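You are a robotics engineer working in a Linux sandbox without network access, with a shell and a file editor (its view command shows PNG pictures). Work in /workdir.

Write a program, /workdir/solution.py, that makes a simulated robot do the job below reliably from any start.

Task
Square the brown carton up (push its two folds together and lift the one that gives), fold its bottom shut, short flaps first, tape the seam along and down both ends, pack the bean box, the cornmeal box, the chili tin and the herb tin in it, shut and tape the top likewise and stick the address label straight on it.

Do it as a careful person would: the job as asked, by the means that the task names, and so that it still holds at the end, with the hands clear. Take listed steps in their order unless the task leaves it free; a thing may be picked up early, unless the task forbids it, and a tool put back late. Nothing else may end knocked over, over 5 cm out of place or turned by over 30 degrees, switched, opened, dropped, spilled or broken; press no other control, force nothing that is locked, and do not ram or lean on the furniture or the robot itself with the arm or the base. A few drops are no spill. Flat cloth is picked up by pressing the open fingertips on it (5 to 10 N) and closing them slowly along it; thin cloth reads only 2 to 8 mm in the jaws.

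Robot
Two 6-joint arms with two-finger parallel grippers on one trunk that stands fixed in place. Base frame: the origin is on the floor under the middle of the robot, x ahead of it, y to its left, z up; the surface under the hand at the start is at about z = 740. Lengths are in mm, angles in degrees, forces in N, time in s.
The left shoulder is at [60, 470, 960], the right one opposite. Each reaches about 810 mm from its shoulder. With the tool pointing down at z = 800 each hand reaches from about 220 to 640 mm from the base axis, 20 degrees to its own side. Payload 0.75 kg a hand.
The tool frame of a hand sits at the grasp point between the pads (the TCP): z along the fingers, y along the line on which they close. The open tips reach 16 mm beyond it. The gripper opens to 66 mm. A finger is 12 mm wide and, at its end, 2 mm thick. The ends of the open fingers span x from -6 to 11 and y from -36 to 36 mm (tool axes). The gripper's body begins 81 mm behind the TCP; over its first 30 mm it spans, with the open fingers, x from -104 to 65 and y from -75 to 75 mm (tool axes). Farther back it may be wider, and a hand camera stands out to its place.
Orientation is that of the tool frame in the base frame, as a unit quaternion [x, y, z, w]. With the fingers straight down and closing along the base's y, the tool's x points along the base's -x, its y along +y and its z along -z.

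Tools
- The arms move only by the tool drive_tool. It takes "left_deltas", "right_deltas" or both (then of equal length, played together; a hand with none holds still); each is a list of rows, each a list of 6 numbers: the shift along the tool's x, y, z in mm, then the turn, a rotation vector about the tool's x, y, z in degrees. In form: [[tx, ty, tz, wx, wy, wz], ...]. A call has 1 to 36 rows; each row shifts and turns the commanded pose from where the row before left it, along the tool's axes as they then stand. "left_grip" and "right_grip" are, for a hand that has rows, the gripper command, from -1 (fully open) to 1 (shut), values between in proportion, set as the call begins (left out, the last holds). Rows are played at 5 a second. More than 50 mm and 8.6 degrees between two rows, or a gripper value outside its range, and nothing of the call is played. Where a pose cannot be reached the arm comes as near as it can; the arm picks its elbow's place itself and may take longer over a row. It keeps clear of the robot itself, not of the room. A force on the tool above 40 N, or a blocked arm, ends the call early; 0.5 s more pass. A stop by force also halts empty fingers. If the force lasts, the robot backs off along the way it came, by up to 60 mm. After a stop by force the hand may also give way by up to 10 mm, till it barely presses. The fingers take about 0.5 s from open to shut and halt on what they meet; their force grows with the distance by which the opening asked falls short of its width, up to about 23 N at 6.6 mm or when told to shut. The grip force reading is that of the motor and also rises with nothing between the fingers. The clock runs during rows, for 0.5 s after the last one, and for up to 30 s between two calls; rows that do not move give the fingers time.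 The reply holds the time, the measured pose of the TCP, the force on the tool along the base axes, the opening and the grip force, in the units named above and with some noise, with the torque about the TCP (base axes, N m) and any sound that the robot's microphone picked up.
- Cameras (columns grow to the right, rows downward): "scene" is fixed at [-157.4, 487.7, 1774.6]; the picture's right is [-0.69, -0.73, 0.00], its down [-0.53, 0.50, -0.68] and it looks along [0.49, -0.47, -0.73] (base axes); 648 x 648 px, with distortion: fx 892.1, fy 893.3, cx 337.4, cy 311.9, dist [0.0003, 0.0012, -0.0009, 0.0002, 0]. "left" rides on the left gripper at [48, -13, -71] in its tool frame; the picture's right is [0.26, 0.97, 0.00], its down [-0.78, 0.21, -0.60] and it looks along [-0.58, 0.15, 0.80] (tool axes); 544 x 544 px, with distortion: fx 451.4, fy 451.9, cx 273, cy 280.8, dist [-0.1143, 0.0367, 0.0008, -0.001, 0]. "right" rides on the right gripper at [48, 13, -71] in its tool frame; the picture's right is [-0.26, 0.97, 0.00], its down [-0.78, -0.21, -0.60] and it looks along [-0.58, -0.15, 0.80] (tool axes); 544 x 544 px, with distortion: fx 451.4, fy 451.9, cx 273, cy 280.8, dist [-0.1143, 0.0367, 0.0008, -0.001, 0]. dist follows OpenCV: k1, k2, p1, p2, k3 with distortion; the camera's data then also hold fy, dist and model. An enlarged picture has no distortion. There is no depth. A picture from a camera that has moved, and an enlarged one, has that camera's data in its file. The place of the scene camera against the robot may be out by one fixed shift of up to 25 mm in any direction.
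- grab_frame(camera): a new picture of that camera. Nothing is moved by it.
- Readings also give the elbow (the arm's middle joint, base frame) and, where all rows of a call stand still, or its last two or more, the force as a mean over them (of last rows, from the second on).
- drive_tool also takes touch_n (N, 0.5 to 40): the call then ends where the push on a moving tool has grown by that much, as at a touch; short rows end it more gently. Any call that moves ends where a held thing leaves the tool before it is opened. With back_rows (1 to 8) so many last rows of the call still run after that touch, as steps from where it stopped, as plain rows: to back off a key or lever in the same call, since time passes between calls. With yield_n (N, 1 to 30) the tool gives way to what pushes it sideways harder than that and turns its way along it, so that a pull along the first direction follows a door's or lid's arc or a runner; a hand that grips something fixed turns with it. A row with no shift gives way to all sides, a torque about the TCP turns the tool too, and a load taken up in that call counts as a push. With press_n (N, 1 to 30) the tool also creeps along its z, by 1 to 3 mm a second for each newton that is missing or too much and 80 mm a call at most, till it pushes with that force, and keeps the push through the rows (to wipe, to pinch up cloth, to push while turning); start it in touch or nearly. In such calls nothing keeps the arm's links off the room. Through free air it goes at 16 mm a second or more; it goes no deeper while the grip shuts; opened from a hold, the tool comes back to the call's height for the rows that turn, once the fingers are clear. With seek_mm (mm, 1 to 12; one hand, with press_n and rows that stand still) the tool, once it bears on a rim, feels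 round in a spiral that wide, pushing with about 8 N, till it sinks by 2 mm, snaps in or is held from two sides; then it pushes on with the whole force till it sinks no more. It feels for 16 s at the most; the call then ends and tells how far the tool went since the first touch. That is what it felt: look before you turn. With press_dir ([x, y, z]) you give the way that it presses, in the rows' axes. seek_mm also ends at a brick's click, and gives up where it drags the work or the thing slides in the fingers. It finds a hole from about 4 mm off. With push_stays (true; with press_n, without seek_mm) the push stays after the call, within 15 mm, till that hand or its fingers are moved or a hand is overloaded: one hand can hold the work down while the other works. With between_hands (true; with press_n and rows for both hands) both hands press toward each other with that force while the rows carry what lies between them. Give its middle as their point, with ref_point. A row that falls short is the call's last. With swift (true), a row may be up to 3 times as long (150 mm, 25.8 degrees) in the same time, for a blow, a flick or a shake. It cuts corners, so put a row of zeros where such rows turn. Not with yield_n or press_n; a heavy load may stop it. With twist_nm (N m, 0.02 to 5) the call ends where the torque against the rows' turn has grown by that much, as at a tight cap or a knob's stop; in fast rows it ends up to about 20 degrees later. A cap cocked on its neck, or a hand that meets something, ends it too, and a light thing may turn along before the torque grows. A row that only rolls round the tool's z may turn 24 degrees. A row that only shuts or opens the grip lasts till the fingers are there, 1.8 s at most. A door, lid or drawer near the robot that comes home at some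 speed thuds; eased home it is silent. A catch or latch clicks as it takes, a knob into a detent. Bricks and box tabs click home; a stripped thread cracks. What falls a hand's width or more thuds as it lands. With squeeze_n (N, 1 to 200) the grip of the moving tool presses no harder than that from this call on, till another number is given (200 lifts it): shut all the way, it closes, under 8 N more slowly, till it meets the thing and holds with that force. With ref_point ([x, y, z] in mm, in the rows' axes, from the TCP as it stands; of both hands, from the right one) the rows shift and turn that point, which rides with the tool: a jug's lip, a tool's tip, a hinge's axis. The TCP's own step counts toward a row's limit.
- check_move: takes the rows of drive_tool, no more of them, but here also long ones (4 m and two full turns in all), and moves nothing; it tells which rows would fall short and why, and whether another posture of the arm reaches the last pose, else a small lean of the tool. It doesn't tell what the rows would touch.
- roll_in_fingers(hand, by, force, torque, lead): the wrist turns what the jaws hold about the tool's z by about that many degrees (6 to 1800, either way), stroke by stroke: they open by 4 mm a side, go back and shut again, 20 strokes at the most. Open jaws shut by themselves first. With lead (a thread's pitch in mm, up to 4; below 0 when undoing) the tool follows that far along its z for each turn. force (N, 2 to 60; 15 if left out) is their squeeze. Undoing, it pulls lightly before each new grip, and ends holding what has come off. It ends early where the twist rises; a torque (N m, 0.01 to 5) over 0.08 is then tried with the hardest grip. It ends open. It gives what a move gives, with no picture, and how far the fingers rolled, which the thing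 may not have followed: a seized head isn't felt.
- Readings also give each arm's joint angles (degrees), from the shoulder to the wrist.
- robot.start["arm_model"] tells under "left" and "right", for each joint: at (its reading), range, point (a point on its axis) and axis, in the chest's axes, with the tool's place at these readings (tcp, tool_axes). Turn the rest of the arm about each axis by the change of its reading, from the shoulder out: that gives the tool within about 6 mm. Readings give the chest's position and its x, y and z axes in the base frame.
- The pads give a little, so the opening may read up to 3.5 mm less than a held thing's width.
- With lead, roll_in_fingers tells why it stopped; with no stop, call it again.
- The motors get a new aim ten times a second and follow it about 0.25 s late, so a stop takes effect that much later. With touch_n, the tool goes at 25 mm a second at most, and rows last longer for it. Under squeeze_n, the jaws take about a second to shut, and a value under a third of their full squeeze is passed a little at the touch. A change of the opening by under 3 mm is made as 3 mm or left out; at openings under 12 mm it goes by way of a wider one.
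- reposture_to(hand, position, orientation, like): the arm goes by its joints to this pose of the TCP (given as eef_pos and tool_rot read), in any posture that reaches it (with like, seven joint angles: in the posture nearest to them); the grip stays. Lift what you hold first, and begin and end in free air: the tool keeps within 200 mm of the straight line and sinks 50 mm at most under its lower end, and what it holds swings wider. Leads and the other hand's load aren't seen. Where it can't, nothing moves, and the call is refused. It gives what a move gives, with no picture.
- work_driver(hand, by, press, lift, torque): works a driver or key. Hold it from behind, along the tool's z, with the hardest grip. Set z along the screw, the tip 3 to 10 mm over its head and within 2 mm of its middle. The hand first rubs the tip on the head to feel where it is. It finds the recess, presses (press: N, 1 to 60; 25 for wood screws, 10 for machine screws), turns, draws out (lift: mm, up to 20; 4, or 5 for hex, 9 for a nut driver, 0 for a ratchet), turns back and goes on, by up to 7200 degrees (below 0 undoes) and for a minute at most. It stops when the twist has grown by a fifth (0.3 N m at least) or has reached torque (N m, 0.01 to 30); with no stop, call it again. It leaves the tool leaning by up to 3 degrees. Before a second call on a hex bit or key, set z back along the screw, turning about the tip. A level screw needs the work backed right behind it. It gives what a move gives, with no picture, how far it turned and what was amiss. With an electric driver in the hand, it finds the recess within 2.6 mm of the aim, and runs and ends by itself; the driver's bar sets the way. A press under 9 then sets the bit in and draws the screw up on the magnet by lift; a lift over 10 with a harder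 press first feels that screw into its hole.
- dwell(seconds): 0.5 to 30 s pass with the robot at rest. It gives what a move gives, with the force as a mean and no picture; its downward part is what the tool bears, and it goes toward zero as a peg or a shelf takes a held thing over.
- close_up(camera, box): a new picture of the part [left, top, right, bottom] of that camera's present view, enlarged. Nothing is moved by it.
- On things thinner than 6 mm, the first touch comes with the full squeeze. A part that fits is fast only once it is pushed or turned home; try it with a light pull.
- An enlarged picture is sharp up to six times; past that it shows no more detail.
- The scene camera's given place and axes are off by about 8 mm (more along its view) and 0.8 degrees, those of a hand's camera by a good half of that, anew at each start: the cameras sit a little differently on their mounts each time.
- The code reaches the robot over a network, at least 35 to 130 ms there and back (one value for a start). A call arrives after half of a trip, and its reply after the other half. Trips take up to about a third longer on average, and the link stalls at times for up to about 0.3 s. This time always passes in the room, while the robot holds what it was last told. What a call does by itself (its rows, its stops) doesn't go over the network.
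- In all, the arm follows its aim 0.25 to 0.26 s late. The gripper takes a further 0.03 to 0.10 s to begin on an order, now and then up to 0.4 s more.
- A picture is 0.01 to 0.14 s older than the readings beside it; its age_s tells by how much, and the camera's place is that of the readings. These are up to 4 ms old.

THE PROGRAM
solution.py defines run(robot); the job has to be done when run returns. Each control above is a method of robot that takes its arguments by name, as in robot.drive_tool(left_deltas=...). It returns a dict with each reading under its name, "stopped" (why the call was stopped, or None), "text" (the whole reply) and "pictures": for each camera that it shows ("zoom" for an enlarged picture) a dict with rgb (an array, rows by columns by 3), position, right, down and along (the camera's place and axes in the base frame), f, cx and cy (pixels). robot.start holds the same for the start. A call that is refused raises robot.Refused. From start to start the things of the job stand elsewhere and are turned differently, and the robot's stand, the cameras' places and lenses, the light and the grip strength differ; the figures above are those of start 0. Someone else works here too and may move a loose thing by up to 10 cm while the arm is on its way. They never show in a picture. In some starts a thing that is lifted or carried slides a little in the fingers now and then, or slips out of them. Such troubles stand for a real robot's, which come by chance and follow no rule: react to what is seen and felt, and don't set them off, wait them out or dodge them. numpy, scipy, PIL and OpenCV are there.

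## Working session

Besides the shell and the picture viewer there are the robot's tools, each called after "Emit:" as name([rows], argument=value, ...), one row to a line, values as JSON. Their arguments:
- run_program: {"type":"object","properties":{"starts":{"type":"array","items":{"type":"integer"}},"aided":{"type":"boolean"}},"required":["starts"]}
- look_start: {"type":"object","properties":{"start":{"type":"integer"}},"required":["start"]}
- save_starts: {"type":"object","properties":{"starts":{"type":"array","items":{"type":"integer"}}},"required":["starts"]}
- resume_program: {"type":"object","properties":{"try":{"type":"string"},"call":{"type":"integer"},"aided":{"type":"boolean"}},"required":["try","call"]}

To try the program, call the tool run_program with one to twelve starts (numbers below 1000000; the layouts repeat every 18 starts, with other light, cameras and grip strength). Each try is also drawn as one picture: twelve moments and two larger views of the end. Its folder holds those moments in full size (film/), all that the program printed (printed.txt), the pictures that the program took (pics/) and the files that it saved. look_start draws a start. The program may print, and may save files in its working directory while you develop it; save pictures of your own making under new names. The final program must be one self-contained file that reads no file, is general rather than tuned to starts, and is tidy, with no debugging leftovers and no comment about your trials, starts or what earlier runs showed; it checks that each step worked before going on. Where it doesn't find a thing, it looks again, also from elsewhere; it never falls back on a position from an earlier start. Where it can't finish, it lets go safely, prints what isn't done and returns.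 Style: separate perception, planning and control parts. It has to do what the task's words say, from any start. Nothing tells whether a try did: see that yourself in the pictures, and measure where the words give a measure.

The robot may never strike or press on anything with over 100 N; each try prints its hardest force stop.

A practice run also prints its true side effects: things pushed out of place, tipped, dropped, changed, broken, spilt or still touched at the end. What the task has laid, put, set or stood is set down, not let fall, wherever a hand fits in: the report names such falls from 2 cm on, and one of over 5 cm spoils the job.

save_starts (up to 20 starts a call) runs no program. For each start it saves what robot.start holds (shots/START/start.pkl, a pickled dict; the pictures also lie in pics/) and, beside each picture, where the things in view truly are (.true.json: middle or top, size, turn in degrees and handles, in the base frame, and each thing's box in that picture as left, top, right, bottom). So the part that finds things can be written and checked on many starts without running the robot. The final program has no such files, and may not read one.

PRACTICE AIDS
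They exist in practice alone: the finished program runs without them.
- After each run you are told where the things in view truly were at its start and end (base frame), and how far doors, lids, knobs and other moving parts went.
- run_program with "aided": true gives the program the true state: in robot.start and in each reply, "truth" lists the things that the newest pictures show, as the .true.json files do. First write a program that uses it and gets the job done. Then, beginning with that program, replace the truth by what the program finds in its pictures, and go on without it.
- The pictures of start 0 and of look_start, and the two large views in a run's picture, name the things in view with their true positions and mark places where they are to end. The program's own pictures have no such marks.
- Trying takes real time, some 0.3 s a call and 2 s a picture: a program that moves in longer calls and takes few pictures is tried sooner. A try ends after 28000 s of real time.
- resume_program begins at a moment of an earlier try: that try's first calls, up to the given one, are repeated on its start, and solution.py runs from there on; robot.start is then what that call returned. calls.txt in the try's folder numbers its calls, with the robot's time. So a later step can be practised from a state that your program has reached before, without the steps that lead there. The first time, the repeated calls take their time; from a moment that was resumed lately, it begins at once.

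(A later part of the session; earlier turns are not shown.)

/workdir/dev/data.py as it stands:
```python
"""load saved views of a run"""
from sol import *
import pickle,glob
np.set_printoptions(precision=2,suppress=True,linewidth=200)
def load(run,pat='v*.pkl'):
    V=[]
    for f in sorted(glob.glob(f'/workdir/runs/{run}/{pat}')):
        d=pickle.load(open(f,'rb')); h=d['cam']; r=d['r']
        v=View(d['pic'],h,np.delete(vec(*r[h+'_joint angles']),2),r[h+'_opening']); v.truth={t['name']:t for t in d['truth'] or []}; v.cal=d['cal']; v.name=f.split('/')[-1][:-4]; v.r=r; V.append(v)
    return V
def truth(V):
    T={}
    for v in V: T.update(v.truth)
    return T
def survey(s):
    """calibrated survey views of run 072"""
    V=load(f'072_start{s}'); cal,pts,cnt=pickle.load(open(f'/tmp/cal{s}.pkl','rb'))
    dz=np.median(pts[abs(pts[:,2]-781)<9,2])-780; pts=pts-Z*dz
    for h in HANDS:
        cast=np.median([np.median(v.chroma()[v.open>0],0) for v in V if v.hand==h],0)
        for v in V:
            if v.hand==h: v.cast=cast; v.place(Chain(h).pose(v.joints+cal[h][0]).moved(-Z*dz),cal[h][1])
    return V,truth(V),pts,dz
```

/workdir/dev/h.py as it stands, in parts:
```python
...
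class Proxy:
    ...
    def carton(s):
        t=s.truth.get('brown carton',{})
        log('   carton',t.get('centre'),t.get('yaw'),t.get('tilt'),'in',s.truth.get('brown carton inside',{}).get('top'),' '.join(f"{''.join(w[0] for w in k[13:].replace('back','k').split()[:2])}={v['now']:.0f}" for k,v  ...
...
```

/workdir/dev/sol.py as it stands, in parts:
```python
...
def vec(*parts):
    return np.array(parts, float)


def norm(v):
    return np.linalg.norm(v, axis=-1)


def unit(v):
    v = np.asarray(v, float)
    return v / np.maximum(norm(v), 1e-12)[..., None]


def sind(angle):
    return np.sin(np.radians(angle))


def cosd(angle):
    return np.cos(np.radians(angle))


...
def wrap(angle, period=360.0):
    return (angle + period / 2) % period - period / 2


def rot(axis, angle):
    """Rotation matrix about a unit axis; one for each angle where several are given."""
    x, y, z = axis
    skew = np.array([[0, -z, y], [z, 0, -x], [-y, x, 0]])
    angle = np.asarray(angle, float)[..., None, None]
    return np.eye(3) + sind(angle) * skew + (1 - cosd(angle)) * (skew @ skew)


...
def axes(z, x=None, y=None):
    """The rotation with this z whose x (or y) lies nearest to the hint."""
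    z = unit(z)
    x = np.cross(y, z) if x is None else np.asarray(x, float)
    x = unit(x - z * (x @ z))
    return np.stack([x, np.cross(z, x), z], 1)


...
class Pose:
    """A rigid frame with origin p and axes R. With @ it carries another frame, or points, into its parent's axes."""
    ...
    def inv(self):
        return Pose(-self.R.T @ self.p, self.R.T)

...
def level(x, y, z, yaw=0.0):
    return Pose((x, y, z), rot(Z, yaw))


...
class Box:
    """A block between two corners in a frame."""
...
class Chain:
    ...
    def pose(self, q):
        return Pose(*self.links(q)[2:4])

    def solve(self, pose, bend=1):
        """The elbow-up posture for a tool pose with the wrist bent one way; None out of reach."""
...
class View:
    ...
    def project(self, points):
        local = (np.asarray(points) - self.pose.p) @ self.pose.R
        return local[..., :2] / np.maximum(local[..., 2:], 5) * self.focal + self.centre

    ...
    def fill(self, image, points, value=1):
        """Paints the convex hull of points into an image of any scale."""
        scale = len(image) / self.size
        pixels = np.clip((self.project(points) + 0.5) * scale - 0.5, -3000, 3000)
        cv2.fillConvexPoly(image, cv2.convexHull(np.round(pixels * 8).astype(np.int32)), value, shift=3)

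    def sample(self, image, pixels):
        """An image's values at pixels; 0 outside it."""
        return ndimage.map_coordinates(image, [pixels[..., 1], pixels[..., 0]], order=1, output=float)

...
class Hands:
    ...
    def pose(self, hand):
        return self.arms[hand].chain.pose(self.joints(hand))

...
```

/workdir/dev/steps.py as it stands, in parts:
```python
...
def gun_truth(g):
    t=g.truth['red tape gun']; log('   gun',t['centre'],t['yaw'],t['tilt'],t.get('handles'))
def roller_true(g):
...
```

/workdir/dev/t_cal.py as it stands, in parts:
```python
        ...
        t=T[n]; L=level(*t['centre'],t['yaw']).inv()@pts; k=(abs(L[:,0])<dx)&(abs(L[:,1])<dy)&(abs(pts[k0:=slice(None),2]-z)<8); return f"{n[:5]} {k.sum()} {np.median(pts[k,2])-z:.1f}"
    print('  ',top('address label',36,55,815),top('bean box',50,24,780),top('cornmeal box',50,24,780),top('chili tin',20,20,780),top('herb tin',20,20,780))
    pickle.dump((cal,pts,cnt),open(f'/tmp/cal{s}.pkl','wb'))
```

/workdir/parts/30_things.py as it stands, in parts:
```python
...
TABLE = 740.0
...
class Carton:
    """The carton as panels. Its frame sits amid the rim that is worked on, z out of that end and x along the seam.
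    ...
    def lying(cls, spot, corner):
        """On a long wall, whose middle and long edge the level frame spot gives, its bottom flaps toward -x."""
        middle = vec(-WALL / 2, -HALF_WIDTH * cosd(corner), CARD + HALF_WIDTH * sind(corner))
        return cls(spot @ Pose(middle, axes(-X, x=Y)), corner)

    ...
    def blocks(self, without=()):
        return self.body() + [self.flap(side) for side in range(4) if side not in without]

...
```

```bash
cd /workdir && cat > parts/45_finding.py <<'E'
# ======================================================================================================================
# Perception: finding the things
# ======================================================================================================================

def plan_picture(views, tint, grid):
    """The mean of a tint over the views that see each point of a level grid; near and steep views count most."""
    total, weights = np.zeros(grid.shape[:2]), np.full(grid.shape[:2], 1e-12)
    for view in views:
        pixels, reach = view.project(grid), view.pose.p - grid
        weight = (view.sample(view.open, pixels) > 0.99) * (reach[..., 2] / np.sum(reach ** 2, -1)) ** 2
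        total += weight * view.sample(view.tint(tint), pixels)
        weights += weight
    return (total / weights).astype(np.float32)


def slide(views, marks, about, span, turns, cell):
    """Slides a pattern of marks over the plan near a level frame; gives the frame where it fits best and its score."""
    size = int(max(norm(points[:, :2]).max() for _, _, points in marks) / cell) + 1
    ticks = cell * np.arange(-size - int(span / cell), size + int(span / cell) + 1)
    grid = about.p + np.stack(np.meshgrid(ticks, ticks, [0], indexing="ij"), -1)[:, :, 0]
    layers = {(tint, points[0, 2]) for tint, _, points in marks}
    plans = {(tint, z): cv2.GaussianBlur(plan_picture(views, tint, grid + Z * z), (0, 0), 0.7) for tint, z in layers}
    best = -np.inf, about
    for turn in turns:
        kernels = {layer: np.zeros((2 * size + 1,) * 2, np.float32) for layer in layers}
        for tint, weight, points in marks:
            cells = np.round(points @ rot(Z, about.yaw + turn).T / cell).astype(int) + size
            np.add.at(kernels[tint, points[0, 2]], (cells[:, 0], cells[:, 1]), weight / len(points))
        scores = sum(cv2.filter2D(plans[layer], -1, kernels[layer]) for layer in layers)[size:-size, size:-size]
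        i, j = np.unravel_index(scores.argmax(), scores.shape)
        if scores[i, j] > best[0]:
            best = float(scores[i, j]), level(*grid[size + i, size + j], about.yaw + turn)
    return best[::-1]


def find(views, kind, about, span, swing=180):
    """Where a thing of a kind stands within span of a level frame; None if it is not seen there."""
    reach = max(norm(points[:, :2]).max() for _, _, points in kind.marks)
    swing, step = min(swing, kind.period / 2), np.degrees(kind.cell / reach)
    spot, _ = slide(views, kind.marks, about, span, np.arange(-swing, swing + step, 1.5 * step), kind.cell)
    turns = np.linspace(-1, 1, 13) * step if kind.period else [0]
    spot, score = slide(views, kind.marks, spot, 1.5 * kind.cell, turns, max(0.7, kind.cell / 5))
    find.score = score
    return spot if score > kind.least else None


def outline(view, solids):
    """Points on the outer outline of convex solids, as mixes of their corners, with their pixels and outward normals."""
    mask, pixels, first, rows = np.zeros((view.size,) * 2, np.float32), view.project(np.vstack(solids)), 0, []
    for corners in solids:
        view.fill(mask, corners)
        ring = first + cv2.convexHull(pixels[first:first + len(corners)].astype(np.float32), returnPoints=False)[:, 0]
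        for a, b in zip(ring, np.roll(ring, -1)):
            count = int(min(norm(pixels[b] - pixels[a]), 900) / 9 + 0.5)
            rows += [(a, b, (k + 0.5) / count) for k in range(count)]
        first += len(corners)
    a, b, share = np.reshape(rows, (-1, 3)).T
    a, b, corner = a.astype(int), b.astype(int), np.eye(first)
    mix = corner[a] * (1 - share[:, None]) + corner[b] * share[:, None]
    places, normals = view.project(mix @ np.vstack(solids)), unit((pixels[b] - pixels[a])[:, ::-1] * (1, -1))
    keep = np.ones(len(places), bool)
    for out in (-5, 2, 6):
        probe = places + out * normals
        keep &= (view.sample(view.open, probe) > 0.99) & ((view.sample(mask, probe) < 0.5) | (out < 0))
    return mix[keep], places[keep], normals[keep]


def edge_offsets(view, tint, places, normals, reach):
    """How far along each normal the tint ends; nan where it shows no edge within reach."""
    steps = np.arange(-reach - 4, reach + 5)
    pixels = places[:, None] + steps[:, None] * normals[:, None]
    profile = view.sample(view.tint(tint), pixels)
    drop = -ndimage.gaussian_filter1d(profile, 1.3, order=1) * (view.sample(view.open, pixels + 4 * normals[:, None]) > 0.99)
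    peak = 4 + np.argmax((drop * np.exp(-0.5 * (steps / reach) ** 2))[:, 4:-4], 1)
    before, top, after = (drop[np.arange(len(drop)), peak + k] for k in (-1, 0, 1))
    fine = (after - before) / np.maximum(2 * (2 * top - before - after), 1e-6)
    return np.where((top > 0.06) & (top >= np.maximum(before, after)), steps[peak] + fine, np.nan)


def fit_outline(views, tint, model, guess, spread, reaches=(28, 20, 14, 9, 6, 4, 3, 3)):
    """Bends a model's outline onto the edges of a tint.

    model gives the solids for some values; these start from guess and are known to about spread.
    Gives the values, how uncertain they remain, and the share of the outline that lies on an edge.
    """
    guess, spread = vec(*guess), vec(*spread)
    values = guess.copy()
    for reach in reaches:
        solids = model(values)
        nudged = [np.vstack(model(values + 0.01 * change)) for change in np.diag(spread)]
        slopes, misses = [], []
        for view in views:
            mix, places, normals = outline(view, solids)
            misses.append(edge_offsets(view, tint, places, normals, reach))
            slopes.append(np.stack([np.sum((view.project(mix @ c) - places) * normals, 1) / 0.01 for c in nudged], 1))
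        slopes, misses = np.vstack(slopes), np.concatenate(misses)
        found, step, scale = np.isfinite(misses), np.zeros(len(values)), reach / 4
        misses = np.nan_to_num(misses)
        for _ in range(4):
            weights = found / (1 + ((misses - slopes @ step) / scale) ** 2) / (12 * scale ** 2)
            normal = slopes.T @ (weights[:, None] * slopes) + np.eye(len(values))
            step = np.linalg.solve(normal, slopes.T @ (weights * misses) + (guess - values) / spread)
        values += step * spread
    agreeing = np.sum(found & (np.abs(misses - slopes @ step) < 2)) / max(len(misses), 30)
    return values, spread * np.sqrt(np.diag(np.linalg.inv(normal))), agreeing


def find_leaflet(points):
    """A block round the upright sheet that most of the high marks beyond the things lie on."""
    high = points[(points[:, 2] > TABLE + 15) & (points[:, 0] > 560) & (points[:, 0] < 950)]
    trios = high[np.random.default_rng(0).integers(len(high), size=(300, 3))]
    normals = unit(np.cross(trios[:, 1] - trios[:, 0], trios[:, 2] - trios[:, 0]))
    near = np.abs(normals @ high.T - np.sum(normals * trios[:, 0], 1)[:, None]) < 3
    sheet = high[near[np.argmax(near.sum(1) * (np.abs(normals[:, 0]) > 0.5))]]
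    back = np.linalg.svd(sheet - sheet.mean(0), full_matrices=False)[2][2]
    back *= np.sign(back[0])
    frame = Pose(sheet.mean(0), axes(Z - back * back[2], x=back))
    local = frame.inv() @ sheet
    return Box(frame, local.min(0) - (0, 45, 120), local.max(0) + (120, 45, 30))
E
python3 - <<'E'
s=open('parts/30_things.py').read()
s+='''

def rectangle(x, y, z, middle=(0, 0)):
    """Points round a level rectangle of these half sides."""
    along, across = np.arange(-x, x, 1.0), np.arange(-y, y, 1.0)
    sides = [(t, y) for t in along] + [(-t, -y) for t in along] + [(x, -t) for t in across] + [(-x, t) for t in across]
    return np.c_[np.add(sides, middle), np.full(len(sides), z)]


def circle(radius, z, middle=(0, 0), count=90):
    angles = np.linspace(0, 360, count, endpoint=False)
    return np.c_[middle[0] + radius * cosd(angles), middle[1] + radius * sind(angles), np.full(count, z)]


# A kind of loose thing, in a level frame on the table: blocks that hold it, the marks of its top (tint, weight,
# points), the turn after which it looks the same, the cell that it is sought with and the least score of a find.
Kind = namedtuple("Kind", "blocks marks period cell least")
GOODS_HEIGHT, GOODS_WIDTH, LABEL_HEIGHT, GUN_HEIGHT = 40.0, 50.0, 75.5, 29.0


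def goods_kind(hue, length):
    """A box or, as long as it is wide, a tin: a white top in a coloured frame."""
    def ring(inset):
        if length == GOODS_WIDTH:
            return circle(GOODS_WIDTH / 2 - inset, GOODS_HEIGHT)
        return rectangle(length / 2 - inset, GOODS_WIDTH / 2 - inset, GOODS_HEIGHT)

    marks = [(hue, 1, ring(1.5)), (hue, -0.8, ring(5.5)), ("bright", 0.6, ring(5.5)), ("bright", -0.6, ring(1.5))]
    block = (-length / 2, -GOODS_WIDTH / 2, 0), (length / 2, GOODS_WIDTH / 2, GOODS_HEIGHT)
    return Kind([block], marks, 0 if length == GOODS_WIDTH else 180, 2.5, 0.3)


GOODS = {"bean box": goods_kind("blue", 105), "cornmeal box": goods_kind("yellow", 105),
         "chili tin": goods_kind("red", 50), "herb tin": goods_kind("green", 50)}

# The label on its feeder: the frame lies under the label's middle, x from its free end toward the feeder.
LABEL = Kind([((-36, -61, 0), (87, 61, LABEL_HEIGHT)), ((-57, -38, LABEL_HEIGHT - 4), (0, 38, LABEL_HEIGHT))],
             [("bright", 1, rectangle(55, 36, LABEL_HEIGHT)), ("bright", -0.7, rectangle(59, 40, LABEL_HEIGHT)),
              ("bright", -0.6, rectangle(46, 49, LABEL_HEIGHT, (26, 0))[46 + 46:])], 360, 3.0, 0.3)

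# The tape gun on its side: the frame lies under the roller, x from the handle toward the roller, y toward the roll.
HANDLE, ROLL = (-230, 32.6), (-108.5, 58)
GUN = Kind([((-295, 21, 13), (-165, 44, 45)), ((-165, 3, 0), (-53, 113, 58)), ((-60, -12, 0), (12, 45, 58))],
           [("red", 1, rectangle(62, 8, 45, HANDLE)), ("red", -0.5, rectangle(68, 14, 45, HANDLE)),
            ("red", 1, circle(33, 56, ROLL)), ("red", -1, circle(41, 56, ROLL))], 360, 4.0, 0.6)

# The flat carton, in the frame of Carton.lying.
FLAT = Kind([((-126, -262, 0), (126, 112, 12))],
            [("brown", 1, rectangle(120, 180, 8, (0, -75))), ("brown", -1, rectangle(133, 192, 8, (0, -75)))], 180, 6.0, 0.4)


def blocks_of(kind, spot):
    return [Box(spot, low, high) for low, high in kind.blocks]
'''
open('parts/30_things.py','w').write(s)
E
./build; cat > dev/t_find.py <<'E'
from data import *
import sys,time
for s in sys.argv[1:]:
    V,T,pts,dz=survey(s); print('start',s)
    def rep(n,S,F,per,t): 
        print(f'  {n:13s}',*(('NONE',) if S is None else ((F.inv()@S.p)[:2].round(1),round(wrap(S.yaw-F.yaw,per),1) if per else '')),round(find.score,2),round(time.time()-t,1),'s')
    for n,k in GOODS.items():
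        t=time.time(); S=find(V,k,level(450,50,TABLE),270); rep(n,S,level(*T[n]['centre'],T[n]['yaw']),k.period,t)
    t=time.time(); n='address label'; S=find(V,LABEL,level(500,120,TABLE),220); rep(n,S,level(*T[n]['centre'],T[n]['yaw']+90),360,t)
    t=time.time(); n='red tape gun'; S=find(V,GUN,level(540,-580,TABLE),220,60); rep(n,S,level(*T[n]['centre'],T[n]['yaw'])@Pose((141.5,-50.5,0)),360,t)
    t=time.time(); n='brown carton'; F=level(*T[n]['centre'],T[n]['yaw']+90); S=find(V,FLAT,level(400,-160,TABLE),250); rep(n,S,F,360,t)
    t=time.time(); x,e,a=fit_outline(V,'brown',lambda x:[b.corners() for b in Carton.lying(level(*x[:4]),2).blocks()],[*S.p,S.yaw],[10,10,2,3],(9,6,4,3)); print('   fit',F.inv()@x[:3],wrap(x[3]-F.yaw).round(2),e,round(a,2),round(time.time()-t,1))
    B=find_leaflet(pts); print('   leaflet',B.corners()[:4].round().tolist(),T.get('leaflet',{}).get('centre'),T.get('leaflet',{}).get('yaw'))
E
./py dev/t_find.py 11 5 9 12 13 7
```

```text
start 11
  bean box      [-1.4  0.4] -0.5 1.2 1.7 s
  cornmeal box  [-1.5  0.9] 0.4 1.05 1.1 s
  chili tin     [ 1.2 -1.2]  1.0 0.4 s
  herb tin      [0.1 1.5]  0.93 0.4 s
  address label [ 1. -1.] 0.6 0.39 0.5 s
  red tape gun  [5.3 0.5] 0.1 1.48 5.4 s
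  brown carton  [ 1.6 -1.4] 0.1 0.82 1.3 s
   fit [ 2.27 -1.34 -1.48] 0.22 [0.13 0.17 0.21 0.06] 0.64 0.2
   leaflet [[579.0, -388.0, 653.0], [795.0, -387.0, 1032.0], [578.0, 77.0, 653.0], [794.0, 78.0, 1032.0]] [731.0, -172.0, 873.0] -90.0
start 5
  bean box      [-2.5  0.6] 0.1 0.99 1.4 s
  cornmeal box  [ 1.9 -1.2] 0.2 1.0 1.2 s
  chili tin     [-1.7 -0.7]  1.16 0.5 s
  herb tin      [ 0.6 -2.1]  0.91 0.5 s
  address label [-1. -1.] -0.4 0.39 0.5 s
  red tape gun  [-1.4  2.3] -0.8 1.12 4.7 s
  brown carton  [-1.6  0.8] 0.5 0.68 1.2 s
   fit [-2.38 -1.44 -0.47] -0.15 [0.17 0.26 0.22 0.08] 0.6 0.3
   leaflet [[625.0, -519.0, 655.0], [843.0, -521.0, 1032.0], [628.0, -73.0, 655.0], [846.0, -74.0, 1032.0]] None None
start 9
  bean box      [2.9 0.9] 0.5 1.0 1.4 s
  cornmeal box  [ 2.8 -1.7] 0.2 1.03 1.0 s
  chili tin     [-0.9 -2.1]  1.17 0.5 s
  herb tin      [-2.3 -0.2]  0.89 0.4 s
  address label [2.  0.4] -0.2 0.38 0.5 s
  red tape gun  [4.3 6.8] 0.4 1.37 4.6 s
  brown carton  [0.4 2.2] 0.0 0.71 1.3 s
   fit [ 1.26  1.92 -1.32] -0.84 [0.2  0.18 0.24 0.11] 0.59 0.3
   leaflet [[533.0, -522.0, 654.0], [748.0, -540.0, 1030.0], [570.0, -81.0, 654.0], [785.0, -99.0, 1030.0]] [700.0, -344.0, 873.0] -95.0
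start 12
  bean box      [1.9 2.1] 0.2 1.21 1.4 s
  cornmeal box  [-1.8 -0.2] 0.3 1.11 1.2 s
  chili tin     [ 0.2 -1.2]  0.9 0.4 s
  herb tin      [-0.6 -1.6]  1.03 0.4 s
  address label [ 1.2 -1. ] -0.3 0.42 0.5 s
  red tape gun  [3.4 4.5] 0.6 1.7 4.5 s
  brown carton  [-2.4 -0.9] 1.1 0.83 1.3 s
   fit [ 0.65  1.71 -2.66] 0.45 [0.18 0.16 0.22 0.08] 0.62 0.2
   leaflet [[593.0, -393.0, 653.0], [810.0, -391.0, 1029.0], [588.0, 75.0, 653.0], [805.0, 77.0, 1029.0]] [743.0, -167.0, 873.0] -89.0
start 13
  bean box      [-0.6  0.2] -0.7 1.27 1.3 s
  cornmeal box  [-1.3 -1.2] -0.7 1.15 1.1 s
  chili tin     [-0.2 -0.2]  1.22 0.4 s
  herb tin      [ 0.5 -0.9]  0.99 0.4 s
  address label [ 0.3 -3. ] -0.7 0.43 0.5 s
  red tape gun  [-4.4  0.2] -0.8 1.48 4.6 s
  brown carton  [-3.2  0. ] -0.9 0.83 1.1 s
   fit [-3.22  0.48 -1.22] -0.61 [0.13 0.17 0.18 0.06] 0.66 0.2
   leaflet [[571.0, -354.0, 653.0], [788.0, -357.0, 1028.0], [576.0, 69.0, 653.0], [794.0, 66.0, 1028.0]] [731.0, -122.0, 873.0] -90.0
start 7
  bean box      [ 2.7 -0. ] -0.4 1.16 1.5 s
  cornmeal box  [1.2 1.7] -0.0 1.04 1.2 s
  chili tin     [0.1 1.7]  1.19 0.5 s
  herb tin      [-1.1 -1.6]  0.92 0.5 s
  address label [ 2.7 -0.4] 0.6 0.41 0.6 s
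  red tape gun  [5.  3.2] -0.3 1.67 4.5 s
  brown carton  [2.3 0.8] -0.1 0.73 1.1 s
   fit [ 2.03  1.62 -1.48] -0.59 [0.16 0.16 0.2  0.08] 0.63 0.2
   leaflet [[639.0, -520.0, 652.0], [856.0, -515.0, 1030.0], [628.0, -26.0, 652.0], [844.0, -21.0, 1030.0]] None None
```

```bash
cd /workdir && cut -c1-130 runs/032_start11/log.txt | head -40; for r in 039 071; do echo == $r; cat runs/${r}_start11/exp_used.txt; done
```

```text
#36 r [ 224. -307.  835.] e [2.2 0.8 1.9] [ 0. -1.  0.] F [0. 0. 3.] M [-0.06, -0.05, -0.04] op 66.1 q [ 82   2 159 -77  46 154]
   carton [379.0, -199.0, 742.0] -92.0 0 in None kb=0 kt=0 kw=91 fb=0 lb=0 lt=-0 lw=89 rb=-0 rt=-0 rw=89
#38 r [ 250. -306.  825.] e [-19.4   2.4  10.4] [ 0. -1.  0.] F [-1. -2.  1.] M [-0.07, -0.04, -0.03] op 66.1 q [ 74   5 157 -87  
    {'right hand out of reach, approached as far as the arm can': "row 4 (row 4: the arm would meet the 
   carton [379.0, -199.0, 742.0] -92.0 0 in None kb=0 kt=0 kw=91 fb=0 lb=0 lt=-0 lw=89 rb=-0 rt=-0 rw=89
#40 r [ 251. -305.  826.] e [0.9 1.1 0.4] [ 1. -0. -0.] F [-1. -1.  2.] M [-0.08, -0.02, -0.1] op 2.4 q [ 73   5 157 -88  43 157]
   carton [379.0, -184.0, 742.0] -92.0 0 in None kb=0 kt=0 kw=89 fb=0 lb=0 lt=-0 lw=91 rb=-2 rt=-0 rw=91
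#42 r [ 251. -304.  845.] e [ 0.8  1.3 -0.8] [ 1.  0. -0.] F [-0. -1. -4.] M [0.06, 0.06, 0.03] op 2.4 q [ 73   0 157 -81  43 147]
   carton [378.0, -185.0, 751.0] -91.0 5 in None kb=0 kt=0 kw=94 fb=0 lb=0 lt=-0 lw=86 rb=-1 rt=-0 rw=86
#44 r [ 235. -225.  947.] e [ 0.3 -0.8 -3.3] [ 0.  0. -0.] F [-3. -3. -2.] M [0.04, -0.09, 0.03] op 2.4 q [ 66  -6 121 -19  67 103
   carton [347.0, -153.0, 807.0] -113.0 27 in [345.0, -143.0, 895.0] kb=0 kt=0 kw=96 fb=0 lb=0 lt=-0 lw=84 rb=0 rt=-0 rw=84
#46 r [ 258. -167. 1009.] e [ 1.7 -0.4 -4.7] [ 0.  0. -0.] F [-2. -3. -1.] M [-0.07, -0.02, 0.02] op 2.4 q [ 52   0 101   8  76 10
   carton [347.0, -97.0, 850.0] -138.0 54 in [375.0, -120.0, 931.0] kb=0 kt=0 kw=96 fb=0 ft=1 lb=0 lt=-0 lw=84 rb=-2 rt=-0 rw=84
#48 r [ 281. -138. 1006.] e [ 0.9 -0.7 -5.8] [-0.  1. -1.] F [ 3.  2. -0.] M [-0.08, 0.17, 0.03] op 2.4 q [ 41  -8 121  47  44 103
   carton [384.0, -37.0, 873.0] -172.0 90 in [397.0, -112.0, 917.0] kb=0 kt=0 kw=95 fb=0 ft=1 lb=0 lt=-0 lw=85 rb=-4 rt=-0 rw=85
#50 r [ 280. -137.  992.] e [ 0.4 -0.  -0.9] [ 1.  0. -0.] F [-1. -2.  8.] M [-0.37, 0.12, 0.09] op 2.4 q [ 41  -7 123  51  42  98
   carton [385.0, -34.0, 866.0] -172.0 90 in [396.0, -109.0, 911.0] kb=0 kt=0 kw=95 fb=0 ft=2 lb=0 lt=-0 lw=85 rb=-1 rt=-0 rw=85
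#52 r [ 280. -139.  988.] e [ 0.1 -1.6 -5.7] [-0.  0. -0.] F [-0. -0.  1.] M [0.05, -0.01, 0.0] op 66.1 q [ 41  -7 123  50  42  99
   carton [385.0, -34.0, 866.0] -172.0 90 in [396.0, -109.0, 911.0] kb=0 kt=0 kw=95 fb=0 ft=2 lb=0 lt=-0 lw=85 rb=-1 rt=-0 rw=85
#54 r [ 279. -173. 1022.] e [-0.  -0.5 -6.9] [ 0.  1. -0.] F [-0.  0. -2.] M [0.03, -0.03, -0.02] op 66.1 q [ 35 -13 123  47  51 1
   carton [385.0, -34.0, 866.0] -172.0 90 in [396.0, -109.0, 911.0] kb=0 kt=0 kw=95 fb=0 ft=2 lb=0 lt=-0 lw=85 rb=-1 rt=-0 rw=85
== 039
from steps import *
def run(robot):
    g=Rig(robot,('037_start11',88)); c=vec(390,-110,880)
    def ang():
        g.peek(c,300); g.carton()
    ang(); C=frame(g); log(C.p,C.yaw)
    at=lambda a,dz=0: short_at(C,-1,a,dz,42)
    g.go(right=g.aim['right'].moved(Z*70)); g.swing(right=[at(0,80).turned(Y,-25),at(0,30)])
    g.go(right=[at(0,0)]+[at(a,np.interp(a,[0,30,60],[-8,-6,-2])) for a in np.linspace(0,138,24)],step=10,hold=12); ang()
    g.go(right=[at(125),at(110),at(110,130)]); ang(); C=frame(g)
    for h,sd,side in(('right',-1,-1),('left',1,1)):
        at=lambda a,dz=0: long_at(C,sd,a,dz,0,side)
        g.swing(**{h:at(0,45)}); ang()
        g.go(**{h:at(0,0)},step=10)
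        for a0,a1 in((0,15),(15,45),(45,85)):
            g.go(**{h:[at(a,np.interp(a,[0,30,60],[-10,-8,-4])) for a in np.linspace(a0,a1,6)]},hold=1); ang()
        g.go(**{h:[at(70),at(55),at(40),at(40,40),at(40,80).moved(Y*sd*120)]}); ang(); C=frame(g)
== 071
from h import *
FROM=('039_start11',96)
def back(p,f,t,u=0,side=1):
    f=unit(f); Rm=axes(lean(f,t),x=side*np.cross(f,Z)); dn=-f*cosd(t)-Z*sind(t)
    return Pose(p-Rm@vec(2.5,0,16-u)-dn*(.293*u+(2 if u else 0)),Rm)
def long_at(K,side,a,x,cam,dz=0):
    F=K.hinge(side)@Pose((0,x,0),rot(Y,-a))
    return back(F@vec(2,0,76)+Z*dz,-K.hinge(side).x,np.interp(a,[0,40,80],[85,65,55]),np.interp(a,[0,50,80],[25,25,15]),cam)
def holder(K,end,t,s,y,cam,depth=2):
    Rm=K.pose.R@rot(X,s)@axes(lean(-end*X,t),x=cam*Y)
    up=np.sign(Rm[2,1]); return Pose(K.pose@vec(-end*45,y,-depth)-Rm@vec(2.5,up*34,16),Rm)
def run(robot):
    P,H=rig(robot,FROM); K=Carton.standing(level(402,-106,740,9),90,(79,0,79,0),0)
    B=[Box(K.pose,(-113,-78,-178),(113,78,76)),Box(O,(270,30,740),(610,250,815))]
    def see(): P.peek(K.pose.p,200); P.carton()
    see()
    H.move({'right':H.arms['right'].aim.moved(Z*20)},opening={'right':66})
    travel(H,'right',holder(K,-1,22,0,-32,1,-110),B); travel(H,'left',long_at(K,LEFT,0,-40,1,25),B,opening={'left':0})
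    H.move({'right':holder(K,-1,22,0,-32,1,-30)}); see()
    H.move({'right':holder(K,-1,22,0,-32,1,6)},step=6,hold=1); see()
    H.move({'left':long_at(K,LEFT,0,-40,1,0)},step=8)
    for a0,a1 in((0,15),(15,35)):
        H.move({'left':[long_at(K,LEFT,a,-40,1,-6) for a in np.linspace(a0,a1,5)]},hold=1); see()
    H.move({'right':[holder(K,-1,22,0,-32,1,-40),holder(K,-1,22,0,-35,1,-110),holder(K,-1,22,0,-130,1,-120)]}); see()
    H.move({'left':[long_at(K,LEFT,a,-40,1,-3) for a in np.linspace(35,88,10)]},hold=8); see()
    H.move({'left':[long_at(K,LEFT,a,-40,1,5) for a in (70,55,40)]+[long_at(K,LEFT,40,-40,1,50),long_at(K,LEFT,40,-40,1,80).moved(Y*100)]}); see()
    travel(H,'right',long_at(K,RIGHT,0,0,-1,25),B,opening={'right':0}); H.move({'right':long_at(K,RIGHT,0,0,-1,0)},step=8)
    for a0,a1 in((0,20),(20,45),(45,88)):
        H.move({'right':[long_at(K,RIGHT,a,0,-1,-6 if a<50 else -3) for a in np.linspace(a0,a1,6)]},hold=1); see()
    H.move({'right':[long_at(K,RIGHT,a,0,-1,5) for a in (70,55,40)]+[long_at(K,RIGHT,40,0,-1,50),long_at(K,RIGHT,40,0,-1,80).moved(-Y*100)]}); see()
```

```bash
cd /workdir && for r in 044 045 056 064 065 070; do echo == $r; cat runs/${r}_start11/exp_used.txt; done; cut -c1-140 runs/071_start11/log.txt | tail -42
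```

```text
== 044
from steps import *
def run(robot):
    g=Rig(robot,('043_start11',157)); c=vec(390,-110,880)
    def ang(r=300):
        g.peek(c,r); g.carton()
    C=g.mem['C']
    g.go(left=straddle(C,-65,-26,y=6),step=8,hold=2); ang()
    H=Pose((-187.7,33.3,-12.6),axes((.327,.02,-.945),x=(-.94,.05,-.33))); g.mem['H']=H
    d=-C.R[:,0]
    g.swing(right=gunpose(vec(470,-330,900),d,85)@H)
    g.go(right=[gunpose(C@vec(150,-130,-30),d,90)@H,gunpose(C@vec(150,0,-45),d,95)@H],hold=2); ang(); gun_truth(g); g.look('right'); g.look('left')
    log(g.pose('right')@H.inv()@vec(-141.5,50.5,0),g.pose('right')@H.inv()@vec(-230,32.6,0))
== 045
from steps import *
def run(robot):
    g=Rig(robot,('044_start11',160)); c=vec(430,-110,920)
    def ang(r=260):
        g.peek(c,r); g.carton(); gun_truth(g); log('   pred',g.pose('right')@H.inv()@vec(-141.5,50.5,0),'roller',C.inv()@(g.pose('right')@H.inv()).p)
    C=g.mem['C']; H=g.mem['H']; d=-C.R[:,0]
    G=lambda x,y,z,t: gunpose(C@vec(x,y,z+16),d,t)@H
    g.go(right=[G(140,-130,-30,86),G(142,0,-50,86)],hold=2); ang(); g.look('right'); g.look('left')
    for x in (134,128,122,118):
        g.go(right=G(x,0,-50,88),step=4,hold=2)
    ang()
    log(g.truth.keys())
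== 056
from steps import *
def run(robot):
    g=Rig(robot,('045_start11',164)); c=vec(390,-110,930)
    C=g.mem['C']; H=g.mem['H']; d=-C.R[:,0]
    def G(x,y,z,t,w,f):
        P=gunpose(C@vec(x,y,z),rot(Z,w)@d,t)
        return loaded('right',P@H,[(4.4*Z,P@vec(-120,45,0)),(C.R@vec(f[0],0,f[1]),P.p)],g.qa['right'])
    def roll(*P):
        for p in P:
            g.quiet=True; g.go(right=G(*p),step=5,ang=3,hold=1); g.peek(c,230); log(p,g.r.get('heard'),'F',g.force('right'),g.r['right_moment'],'roller',C.inv()@(g.pose('right')@H.inv()).p); roller_true(g)
    g.go(left=loaded('left',straddle(C,-65,0,y=0),[(C.R@vec(3,0,-22),C@vec(-65,0,0))],g.qa['left']),step=5)
    roll((130,-4,-52,90,0,(0,0)),(123,-4,-52,90,0,(-4,0)),(123,-4,-52,90,0,(-7,0)),(123,-4,-30,90,0,(-7,0)),(123,-4,0,90,0,(-7,0)),(123,-4,20,90,0,(0,0)),(110,-4,22,88,0,(0,0)),(106,-4,19,86,0,(0,-7)),(20,-5,17,72,0,(0,-7)))
    g.quiet=False
    L=g.aim['left']; g.go(left=[g.pose('left').moved(Z*35),g.pose('left').moved(vec(30,130,60))])
    roll((-50,-7,13,50,2,(0,-7)),(-104,-8,8,30,4,(0,-7)))
    g.quiet=False
    g.go(left=[straddle(C,20,50,az=-60),straddle(C,20,10,az=-60)]); g.go(left=loaded('left',straddle(C,20,0,az=-60),[(C.R@vec(-3,0,-22),C@vec(20,0,0))],g.qa['left']),step=5)
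    roll((-120,-7,12,20,4,(0,0)),(-124,-7,-6,18,4,(0,0)),(-115,-7,-8,18,4,(7,0)),(-115,-7,-30,18,4,(7,0)),(-115,-7,-52,18,4,(7,0)),(-150,-7,-40,30,4,(0,0)),(-170,-50,40,45,4,(0,0)))
== 064
from steps import *
def run(robot):
    g=Rig(robot,('058_start11',217)); c=vec(390,-110,880)
    C=level(385,-107,916.5,9)
    def ang(r=330): g.peek(c,r); g.carton()
    def both(K,gap,r,t=12): return dict(left=side2(K,1,gap,t,r,0,-88).moved(Z*8-X*8),right=side2(K,-1,gap,t,r,0,-88).moved(Z*8-X*5))
    g.swing(**both(C.moved(Z*130),60,90),grip={'left':1,'right':1})
    g.go(**both(C,20,90)); g.go(**both(C,-8,90),step=5,hold=2); ang()
    P={h:[] for h in HANDS}
    g.go(**both(C.moved(Z*60),-8,90),step=15); ang()
    for i in range(0,31):
        a=6*i; up=np.interp(a,[0,30,150,180],[60,110,110,60])
        for h,T in both(C.moved(Z*up),-8,90+a).items(): P[h].append(T)
    for k in range(0,31,8):
        g.go(**{h:P[h][k:k+8] for h in HANDS},ang=7); ang()
    g.go(**both(C.moved(-Z*4),-8,270),step=6,hold=2); ang()
    g.go(**both(C,30,270),step=10); ang()
== 065
from steps import *
def run(robot):
    g=Rig(robot,('064_start11',236)); c=vec(390,-100,850)
    C=g.mem['C']=level(382.5,-99,843,-1)
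    def ang(r=260): g.peek(c,r); g.carton()
    def both(a,dz): return {h:pull_at(C@vec(0,s*76.5,0),s*C.R[:,1],a,dz,side=s) for h,s in(('left',1),('right',-1))}
    log([ik(h,T) for h,T in both(0,0).items()])
    g.go(**{h:g.aim[h].ahead(-30).moved(Z*130) for h in HANDS})
    g.swing(**both(0,50)); g.go(**both(0,15)); ang()
    a0=0
    for a in(15,35,60,90,110,130):
        B=[both(x,-3) for x in np.arange(a0,a+1,5)]; a0=a
        g.go(**{h:[b[h] for b in B] for h in HANDS},hold=2); ang()
    B=[both(x,10) for x in np.arange(a0,29,-10)]
    g.go(**{h:[b[h] for b in B]+[B[-1][h].moved(Z*50)] for h in HANDS}); ang()
== 070
from h import *
FROM=('058_start11',217)
def run(robot):
    P,H=rig(robot,FROM); C=level(385,-107,918.5,9); L=level(502,193,815,0)
    B=[Box(C,(-112,-78,-178),(112,78,0)),Box(L,(-34,-60,-75),(86,60,0)),Box(O,(270,30,740),(610,200,780))]
    def hold(F,x,z,t=36,az=-15): 
        R=F.R@rot(Y,t)@rot(Z,az)@axes(X,y=Z); return Pose(F@vec(x,0,z)-R@FINGERTIP,R)
    def see(): P.peek(C@vec(0,37,10),130); P.show('address')
    travel(H,'right',Pose(C@vec(60,-150,90),axes(lean(Y,35),x=-Y)),B,opening={'right':0})
    travel(H,'left',hold(L,-75,8),B,opening={'left':16})
    H.move({'left':[hold(L,-65,0),hold(L,-44,0)]},step=6); P.grab_frame(camera='left'); H.grip('left',0); P.grab_frame(camera='left')
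    H.move({'left':[hold(L,-44,15),hold(L,-75,60),hold(L,-85,110),hold(L,-85,200)]},step=12); P.peek(L.p+Z*150,200); P.show('address')
    D=C@Pose((0,37,0))
    H.move({'left':hold(D,-17,110)})
    for x,z in((-17,80),(-17,66),(-27,45),(-38,22),(-43,6)):
        H.move({'left':hold(D,x,z)},step=5); see()
    def dab(x,y,z): R=C.R@axes(lean(vec(-.3,1,0),25),x=-Y); return Pose(C@vec(x,y,z)-R@FINGERTIP,R)
    log(Space(H.arms['right'],ROOM,H.arms['left']).rate([dab(30,37,0)]))
    H.move({'right':[dab(30,20,40),dab(30,37,10)]}); H.move({'right':Push(dab(30,37,0),-6*Z,C@vec(30,37,0))},step=4,hold=2); see()
    H.grip('left',10); see()
    H.move({'left':hold(D,-70,12)},step=5); see()
    H.move({'left':hold(D,-110,70).moved(Y*100)}); see()
    H.move({'right':[Push(dab(x,37,0),-6*Z,C@vec(x,37,0)) for x in(0,-48)]},step=8,hold=2); see()
    H.move({'right':[dab(-48,37,30),dab(-48,-100,80)]}); see(); P.grab_frame(camera='right'); log(P.calls)
   carton [395.0, -30.0, 866.0] -171.0 90 in [406.0, -106.0, 911.0] kb=0 kw=93 fb=-0 ft=1 lb=79 lw=87 rb=79 rt=0 rw=87
#98 r [ 352 -111 1067] e [-1.4  0.9 10.1] F [-5 -6 -3] op 66.1 q [ 47  30  44   8 114 -49] 
#100 r [ 417 -138 1025] e [ 2.4  0.5 -3.6] F [4 4 0] op 66.1 q [ 48  13  80 -15  69 132] 
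#102 l [ 435  -31 1027] e [1.9 0.3 1.1] F [-3  4  1] op 0.0 q [ 41  28  90 115  44 -37] 
#103 r [ 416 -137  949] e [1.1 1.9 0.2] F [0 1 2] op 66.1 q [ 48  16  92 -16  55 137] 
   carton [395.0, -30.0, 866.0] -171.0 90 in [406.0, -106.0, 911.0] kb=0 kt=0 kw=93 fb=-0 ft=1 lb=79 lt=-0 lw=87 rb=79 rt=0 rw=87
#105 r [ 416 -137  915] e [1.5 2.1 2.3] F [-1  2  4] op 66.1 q [ 48  18  95 -18  49 139] 
   carton [394.0, -30.0, 866.0] -172.0 90 in [405.0, -106.0, 911.0] kb=0 kt=0 kw=93 fb=-0 ft=1 lb=92 lt=-0 lw=87 rb=96 rt=0 rw=87
#107 l [ 434  -30 1003] e [1.  1.  2.3] F [1 0 2] op 0.0 q [ 41  30  91 118  46 -42] 
#108 l [ 439  -50 1001] e [2.6 1.9 9. ] F [-6  7  4] op 0.0 q [ 43  32  85 106  38 -30] 
   carton [394.0, -32.0, 866.0] -172.0 90 in [405.0, -108.0, 911.0] kb=0 kt=2 kw=93 fb=11 ft=1 lb=94 lt=-0 lw=87 rb=97 rt=0 rw=87
#110 l [445 -75 993] e [ 4.2  2.  13.9] F [-4  7  6] op 0.0 q [45 35 74 81 32 -4] 
   carton [395.0, -33.0, 866.0] -172.0 90 in [406.0, -109.0, 911.0] kb=0 kt=3 kw=93 fb=26 ft=1 lb=94 lt=-0 lw=87 rb=97 rt=0 rw=87
#112 r [ 430 -236 1034] e [ 0.4  0.1 -4.4] F [3 3 1] op 66.1 q [ 36   2  93 -11  64 121] 
   carton [395.0, -34.0, 866.0] -172.0 90 in [406.0, -110.0, 911.0] kb=0 kt=3 kw=93 fb=26 ft=-1 lb=88 lt=-0 lw=87 rb=79 rt=0 rw=87
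#114 l [ 448 -103  938] e [ 3.9 -1.9 13.8] F [ 2 -2  6] op 0.0 q [48 45 59 51 33 24] 
   carton [393.0, -17.0, 866.0] -173.0 90 in [403.0, -93.0, 911.0] kb=-1 kt=-0 kw=93 fb=78 ft=-1 lb=89 lt=-0 lw=87 rb=88 rt=0 rw=87
#116 l [ 443   16 1058] e [ 1.9 -2.2 -3.1] F [ 4 -3  0] op 0.0 q [37 19 84 68 41  6] 
   carton [392.0, -18.0, 866.0] -173.0 90 in [402.0, -94.0, 911.0] kb=-1 kt=1 kw=92 fb=38 ft=2 lb=88 lt=-0 lw=88 rb=83 rt=0 rw=88
#118 r [ 414 -172 1025] e [-1.7  1.7 -1.3] F [1 0 1] op 0.0 q [ 14  19 106  89  82 -36] 
#119 r [ 414 -172 1001] e [-0.9  1.9  0.2] F [-1  0  1] op 0.0 q [ 14  22 107  90  82 -40] 
#120 r [ 415 -148 1000] e [ 3.9 -1.4 10.7] F [-2 -3  6] op 0.0 q [ 18  19 105  84  73 -33] 
   carton [393.0, -10.0, 866.0] -173.0 90 in [402.0, -86.0, 911.0] kb=10 kt=-2 kw=92 fb=34 ft=2 lb=87 lt=-0 lw=88 rb=83 rt=0 rw=88
#122 r [ 413 -117  991] e [ 6.8  0.6 20.8] F [-2 -3 14] op 0.0 q [ 24  18 101  76  64 -24] 
   carton [391.0, -5.0, 866.0] -173.0 90 in [400.0, -81.0, 911.0] kb=29 kt=-3 kw=90 fb=28 ft=2 lb=84 lt=-0 lw=90 rb=84 rt=0 rw=90
#124 r [404 -99 931] e [0.3 4.7 6.9] F [1 2 5] op 0.0 q [ 29  23 100  68  56 -21] 
   carton [386.0, -28.0, 866.0] -172.0 90 in [397.0, -104.0, 911.0] kb=85 kt=5 kw=90 fb=28 ft=0 lb=89 lt=-0 lw=90 rb=89 rt=0 rw=90
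#126 r [ 409 -224 1058] e [ 1.5 -1.2 -2.4] F [4 2 0] op 0.0 q [ 10   7 101  66  80 -17] 
   carton [387.0, -26.0, 866.0] -172.0 90 in [397.0, -102.0, 911.0] kb=42 kt=1 kw=91 fb=28 ft=0 lb=86 lt=-0 lw=89 rb=87 rt=0 rw=89
```

```bash
cd /workdir && cut -c1-175 runs/056_start11/log.txt | grep -v "^   carton" | head -50; cat runs/058_start11/exp_used.txt; grep -h -A12 "def run" runs/043_start11/exp_used.txt
```

```text
#165 l [ 330. -116.  934.] e [  5.  -18.2  62.3] [-6. -5. -2.] F [-2.  3. 25.] M [-0.54, 0.01, -0.25] op 66.1 q [ 76  46  53 -44  59  71]
(130, -4, -52, 90, 0, (0, 0)) None F [ 0.7  0.4 -3. ] [-0.07, 0.08, -0.02] roller [130.   -3.5 -57.8]
   TRUE roller [127.5  18.8 -62.1] theta 92 yaw -22 tilt 90 carton [ 387. -108.]
(123, -4, -52, 90, 0, (-4, 0)) None F [10.2  2.7 -4.9] [-0.01, -0.68, -0.04] roller [124.4  -5.5 -69.3]
   TRUE roller [127.  -17.5 -76. ] theta 90 yaw 16 tilt 90 carton [ 387. -108.]
(123, -4, -52, 90, 0, (-7, 0)) None F [10.3  2.2 -5.1] [0.08, -0.99, -0.03] roller [121.1  -4.3 -69.2]
   TRUE roller [124.1  -8.3 -76.2] theta 90 yaw 7 tilt 90 carton [ 387. -108.]
(123, -4, -30, 90, 0, (-7, 0)) None F [ 7.8  1.1 -7.3] [0.23, -0.85, -0.08] roller [120.   -0.9 -48.6]
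   TRUE roller [125.3  -7.6 -56.6] theta 89 yaw 10 tilt 90 carton [ 387. -108.]
    {'heard': 'rip'}
(123, -4, 0, 90, 0, (-7, 0)) rip F [-1.1 -2.3 -7.1] [0.21, -0.7, 0.0] roller [119.3  -0.4 -13.4]
   TRUE roller [125.4  -2.3 -21.8] theta 89 yaw 5 tilt 90 carton [ 387. -108.]
(123, -4, 20, 90, 0, (0, 0)) None F [-9.1 -3.1 -7.3] [0.11, 0.04, -0.01] roller [123.1  -4.6  14.9]
   TRUE roller [128.3  -9.9   6.7] theta 89 yaw 8 tilt 90 carton [ 387. -108.]
(110, -4, 22, 88, 0, (0, 0)) None F [12.6  3.8 -0.4] [0.02, -0.41, 0.04] roller [118.4  -9.7  11. ]
   TRUE roller [121.5  -8.7   4.3] theta 87 yaw 0 tilt 90 carton [ 387. -108.]
    {'heard': 'rip'}
(106, -4, 19, 86, 0, (0, -7)) rip F [13.6  4.5 -2.7] [0.27, -0.8, 0.07] roller [119.  -17.6 -11.3]
   TRUE roller [126.2  -6.6 -18.5] theta 84 yaw -11 tilt 88 carton [ 387. -108.]
    {'heard': 'rip'}
(20, -5, 17, 72, 0, (0, -7)) rip F [4.5 2.  2.8] [0.05, -0.34, 0.05] roller [23.5 -7.6  8.8]
   TRUE roller [64.  -5.1 14. ] theta 59 yaw 1 tilt 88 carton [ 387. -108.]
#184 l [362.  13. 988.] e [ 1.5 -0.  -6.1] [ 2. -0.  0.] F [ 2. -6.  0.] M [0.03, -0.02, 0.01] op 66.1 q [ 68  20  88 -46  49  71]
    {'heard': 'rip, rip, rip, rip'}
(-50, -7, 13, 50, 2, (0, -7)) rip, rip, rip, rip F [2.6 1.6 0.7] [0.08, -0.23, 0.0] roller [-49.4 -10.2   2.2]
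   TRUE roller [-29.9   0.3  14.2] theta 43 yaw 4 tilt 88 carton [ 387. -110.]
    {'heard': 'rip, rip'}
(-104, -8, 8, 30, 4, (0, -7)) rip, rip F [ 2.1  1.6 -0.3] [0.1, -0.16, 0.01] roller [-103.6  -11.9   -3.5]
   TRUE roller [-95.8   7.   12. ] theta 26 yaw 8 tilt 89 carton [ 387. -110.]
#189 l [ 405. -104.  942.] e [ 1.4 -0.5 -4. ] [ 1. -0. -0.] F [ 1. -1.  2.] M [0.08, 0.02, -0.02] op 66.1 q [ 61  40  62 -14  34  18]
    {'heard': 'rip'}
#190 l [ 405. -103.  933.] e [25.7 -8.8 70.3] [-7. -5.  1.] F [ 2.  2. 29.] M [0.32, -0.41, 0.34] op 66.1 q [ 61  40  64 -14  31  19]
(-120, -7, 12, 20, 4, (0, 0)) None F [ 0.1 -0.8 -0.7] [-0.15, 0.37, -0.01] roller [-117.4   -6.4    7.7]
   TRUE roller [-118.3   15.3   17.3] theta 18 yaw 9 tilt 90 carton [ 387. -112.]
(-124, -7, -6, 18, 4, (0, 0)) None F [-0.3 -0.1  0.6] [-0.11, 0.2, 0.02] roller [-122.1   -3.6   -5.9]
   TRUE roller [-123.4   18.6    4.6] theta 15 yaw 9 tilt 90 carton [ 387. -112.]
(-115, -7, -8, 18, 4, (7, 0)) None F [-0.9 -3.1 -1.3] [0.13, -0.25, 0.01] roller [-101.7   -8.4    2.3]
   TRUE roller [-103.3   14.9   12.3] theta 14 yaw 8 tilt 91 carton [ 387. -112.]
(-115, -7, -30, 18, 4, (7, 0)) None F [-0.2  0.6  5.5] [0.22, -1.08, 0.06] roller [-96.9  -4.5  -6.7]
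   TRUE roller [-95.4  14.4  12. ] theta 9 yaw 7 tilt 90 carton [ 387. -112.]
(-115, -7, -52, 18, 4, (7, 0)) None F [-1.1  0.9  6.9] [0.28, -1.33, 0.0] roller [-94.3  -4.4 -28.1]
   TRUE roller [-86.6  17.1  11.9] theta 3 yaw 7 tilt 90 carton [ 387. -112.]
(-150, -7, -40, 30, 4, (0, 0)) None F [-0.3  0.4 -8.5] [0.03, 0.27, 0.01] roller [-148.7   -4.   -42.5]
   TRUE roller [-160.2   15.3  -50.3] theta 34 yaw 10 tilt 91 carton [ 387. -112.]
(-170, -50, 40, 45, 4, (0, 0)) None F [-0.9  0.5 -6.4] [-0.06, 0.22, 0.0] roller [-169.6  -47.3   36.2]
   TRUE roller [-179.9  -37.    26.2] theta 48 yaw 10 tilt 91 carton [ 387. -112.]
from steps import *
def run(robot):
    g=Rig(robot,('056_start11',204)); c=vec(390,-110,880)
    C=g.mem['C']=level(387,-112,916.5,9); H=g.mem['H']
    def ang(r=330): g.peek(c,r); g.carton()
    T0=Pose((351.4,-518.7,760),axes((.14,.01,-.99),x=(-.99,-.05,-.14))); G0=level(*(T0.p[:2]+rot(Z,3)[:2,:2]@vec(184,-32.6)),769,3)
    ang()
    log(g.aim['right'].p,(g.aim['right']@H.inv()).p)
    g.go(right=g.aim['right'].moved(vec(-20,-40,60))); ang()
    g.swing(right=[gunpose(vec(450,-380,990),-X,50)@H,(G0@H).moved(Z*110)]); ang()
    g.go(right=(G0@H).moved(Z*40)); g.go(right=(G0@H).moved(Z*18),step=5,hold=2); g.peek(G0.p-X*140,250); gun_truth(g)
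    g.grip('right',.0); g.go(right=g.aim['right'].ahead(-100)); g.peek(G0.p-X*140,250); gun_truth(g)
    g.go(left=[g.pose('left').moved(Z*40),g.pose('left').moved(vec(-20,150,60))]); ang()
    for h,s in(('left',1),('right',-1)):
        log(g.qa[h])
        for K,t in((C,25),(C.moved(Z*100).turned(C.R[:,1],90,C@vec(0,0,15)),0),(C.moved(Z*100).turned(C.R[:,1],-90,C@vec(0,0,15)),0),(C.turned(C.R[:,1],180,C@vec(0,0,-85)),-25)):
            T=side(K,s,0,t); log(h,T.p,ik(h,T))
def run(robot):
    g=Rig(robot,('042_start11',143)); c=vec(390,-110,880)
    def ang(r=300):
        g.peek(c,r); g.carton()
    ang(); C=frame(g); log(C.p,C.yaw)
    g.swing(left=straddle(C,-65,90),grip={'left':-1}); g.look('left')
    g.go(left=straddle(C,-65,45),step=10,hold=1); ang(180)
    g.go(left=straddle(C,-65,15),step=8,hold=1); ang(180)
    g.go(left=straddle(C,-65,-8),step=8,hold=2); ang(180); C=frame(g); g.mem['C']=C
    T=Pose((351.4,-518.7,760),axes((.14,.01,-.99),x=(-.99,-.05,-.14)))
    g.swing(right=T.moved(Z*170),grip={'right':-1}); g.look('right')
    g.go(right=T,step=20,hold=1); g.grip('right',1,6); g.go(right=T.moved(Z*200),hold=1)
    H=Pose((-187.7,33.3,-12.6),axes((.327,.02,-.945),x=(-.94,.05,-.33))); g.mem['H']=H
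```

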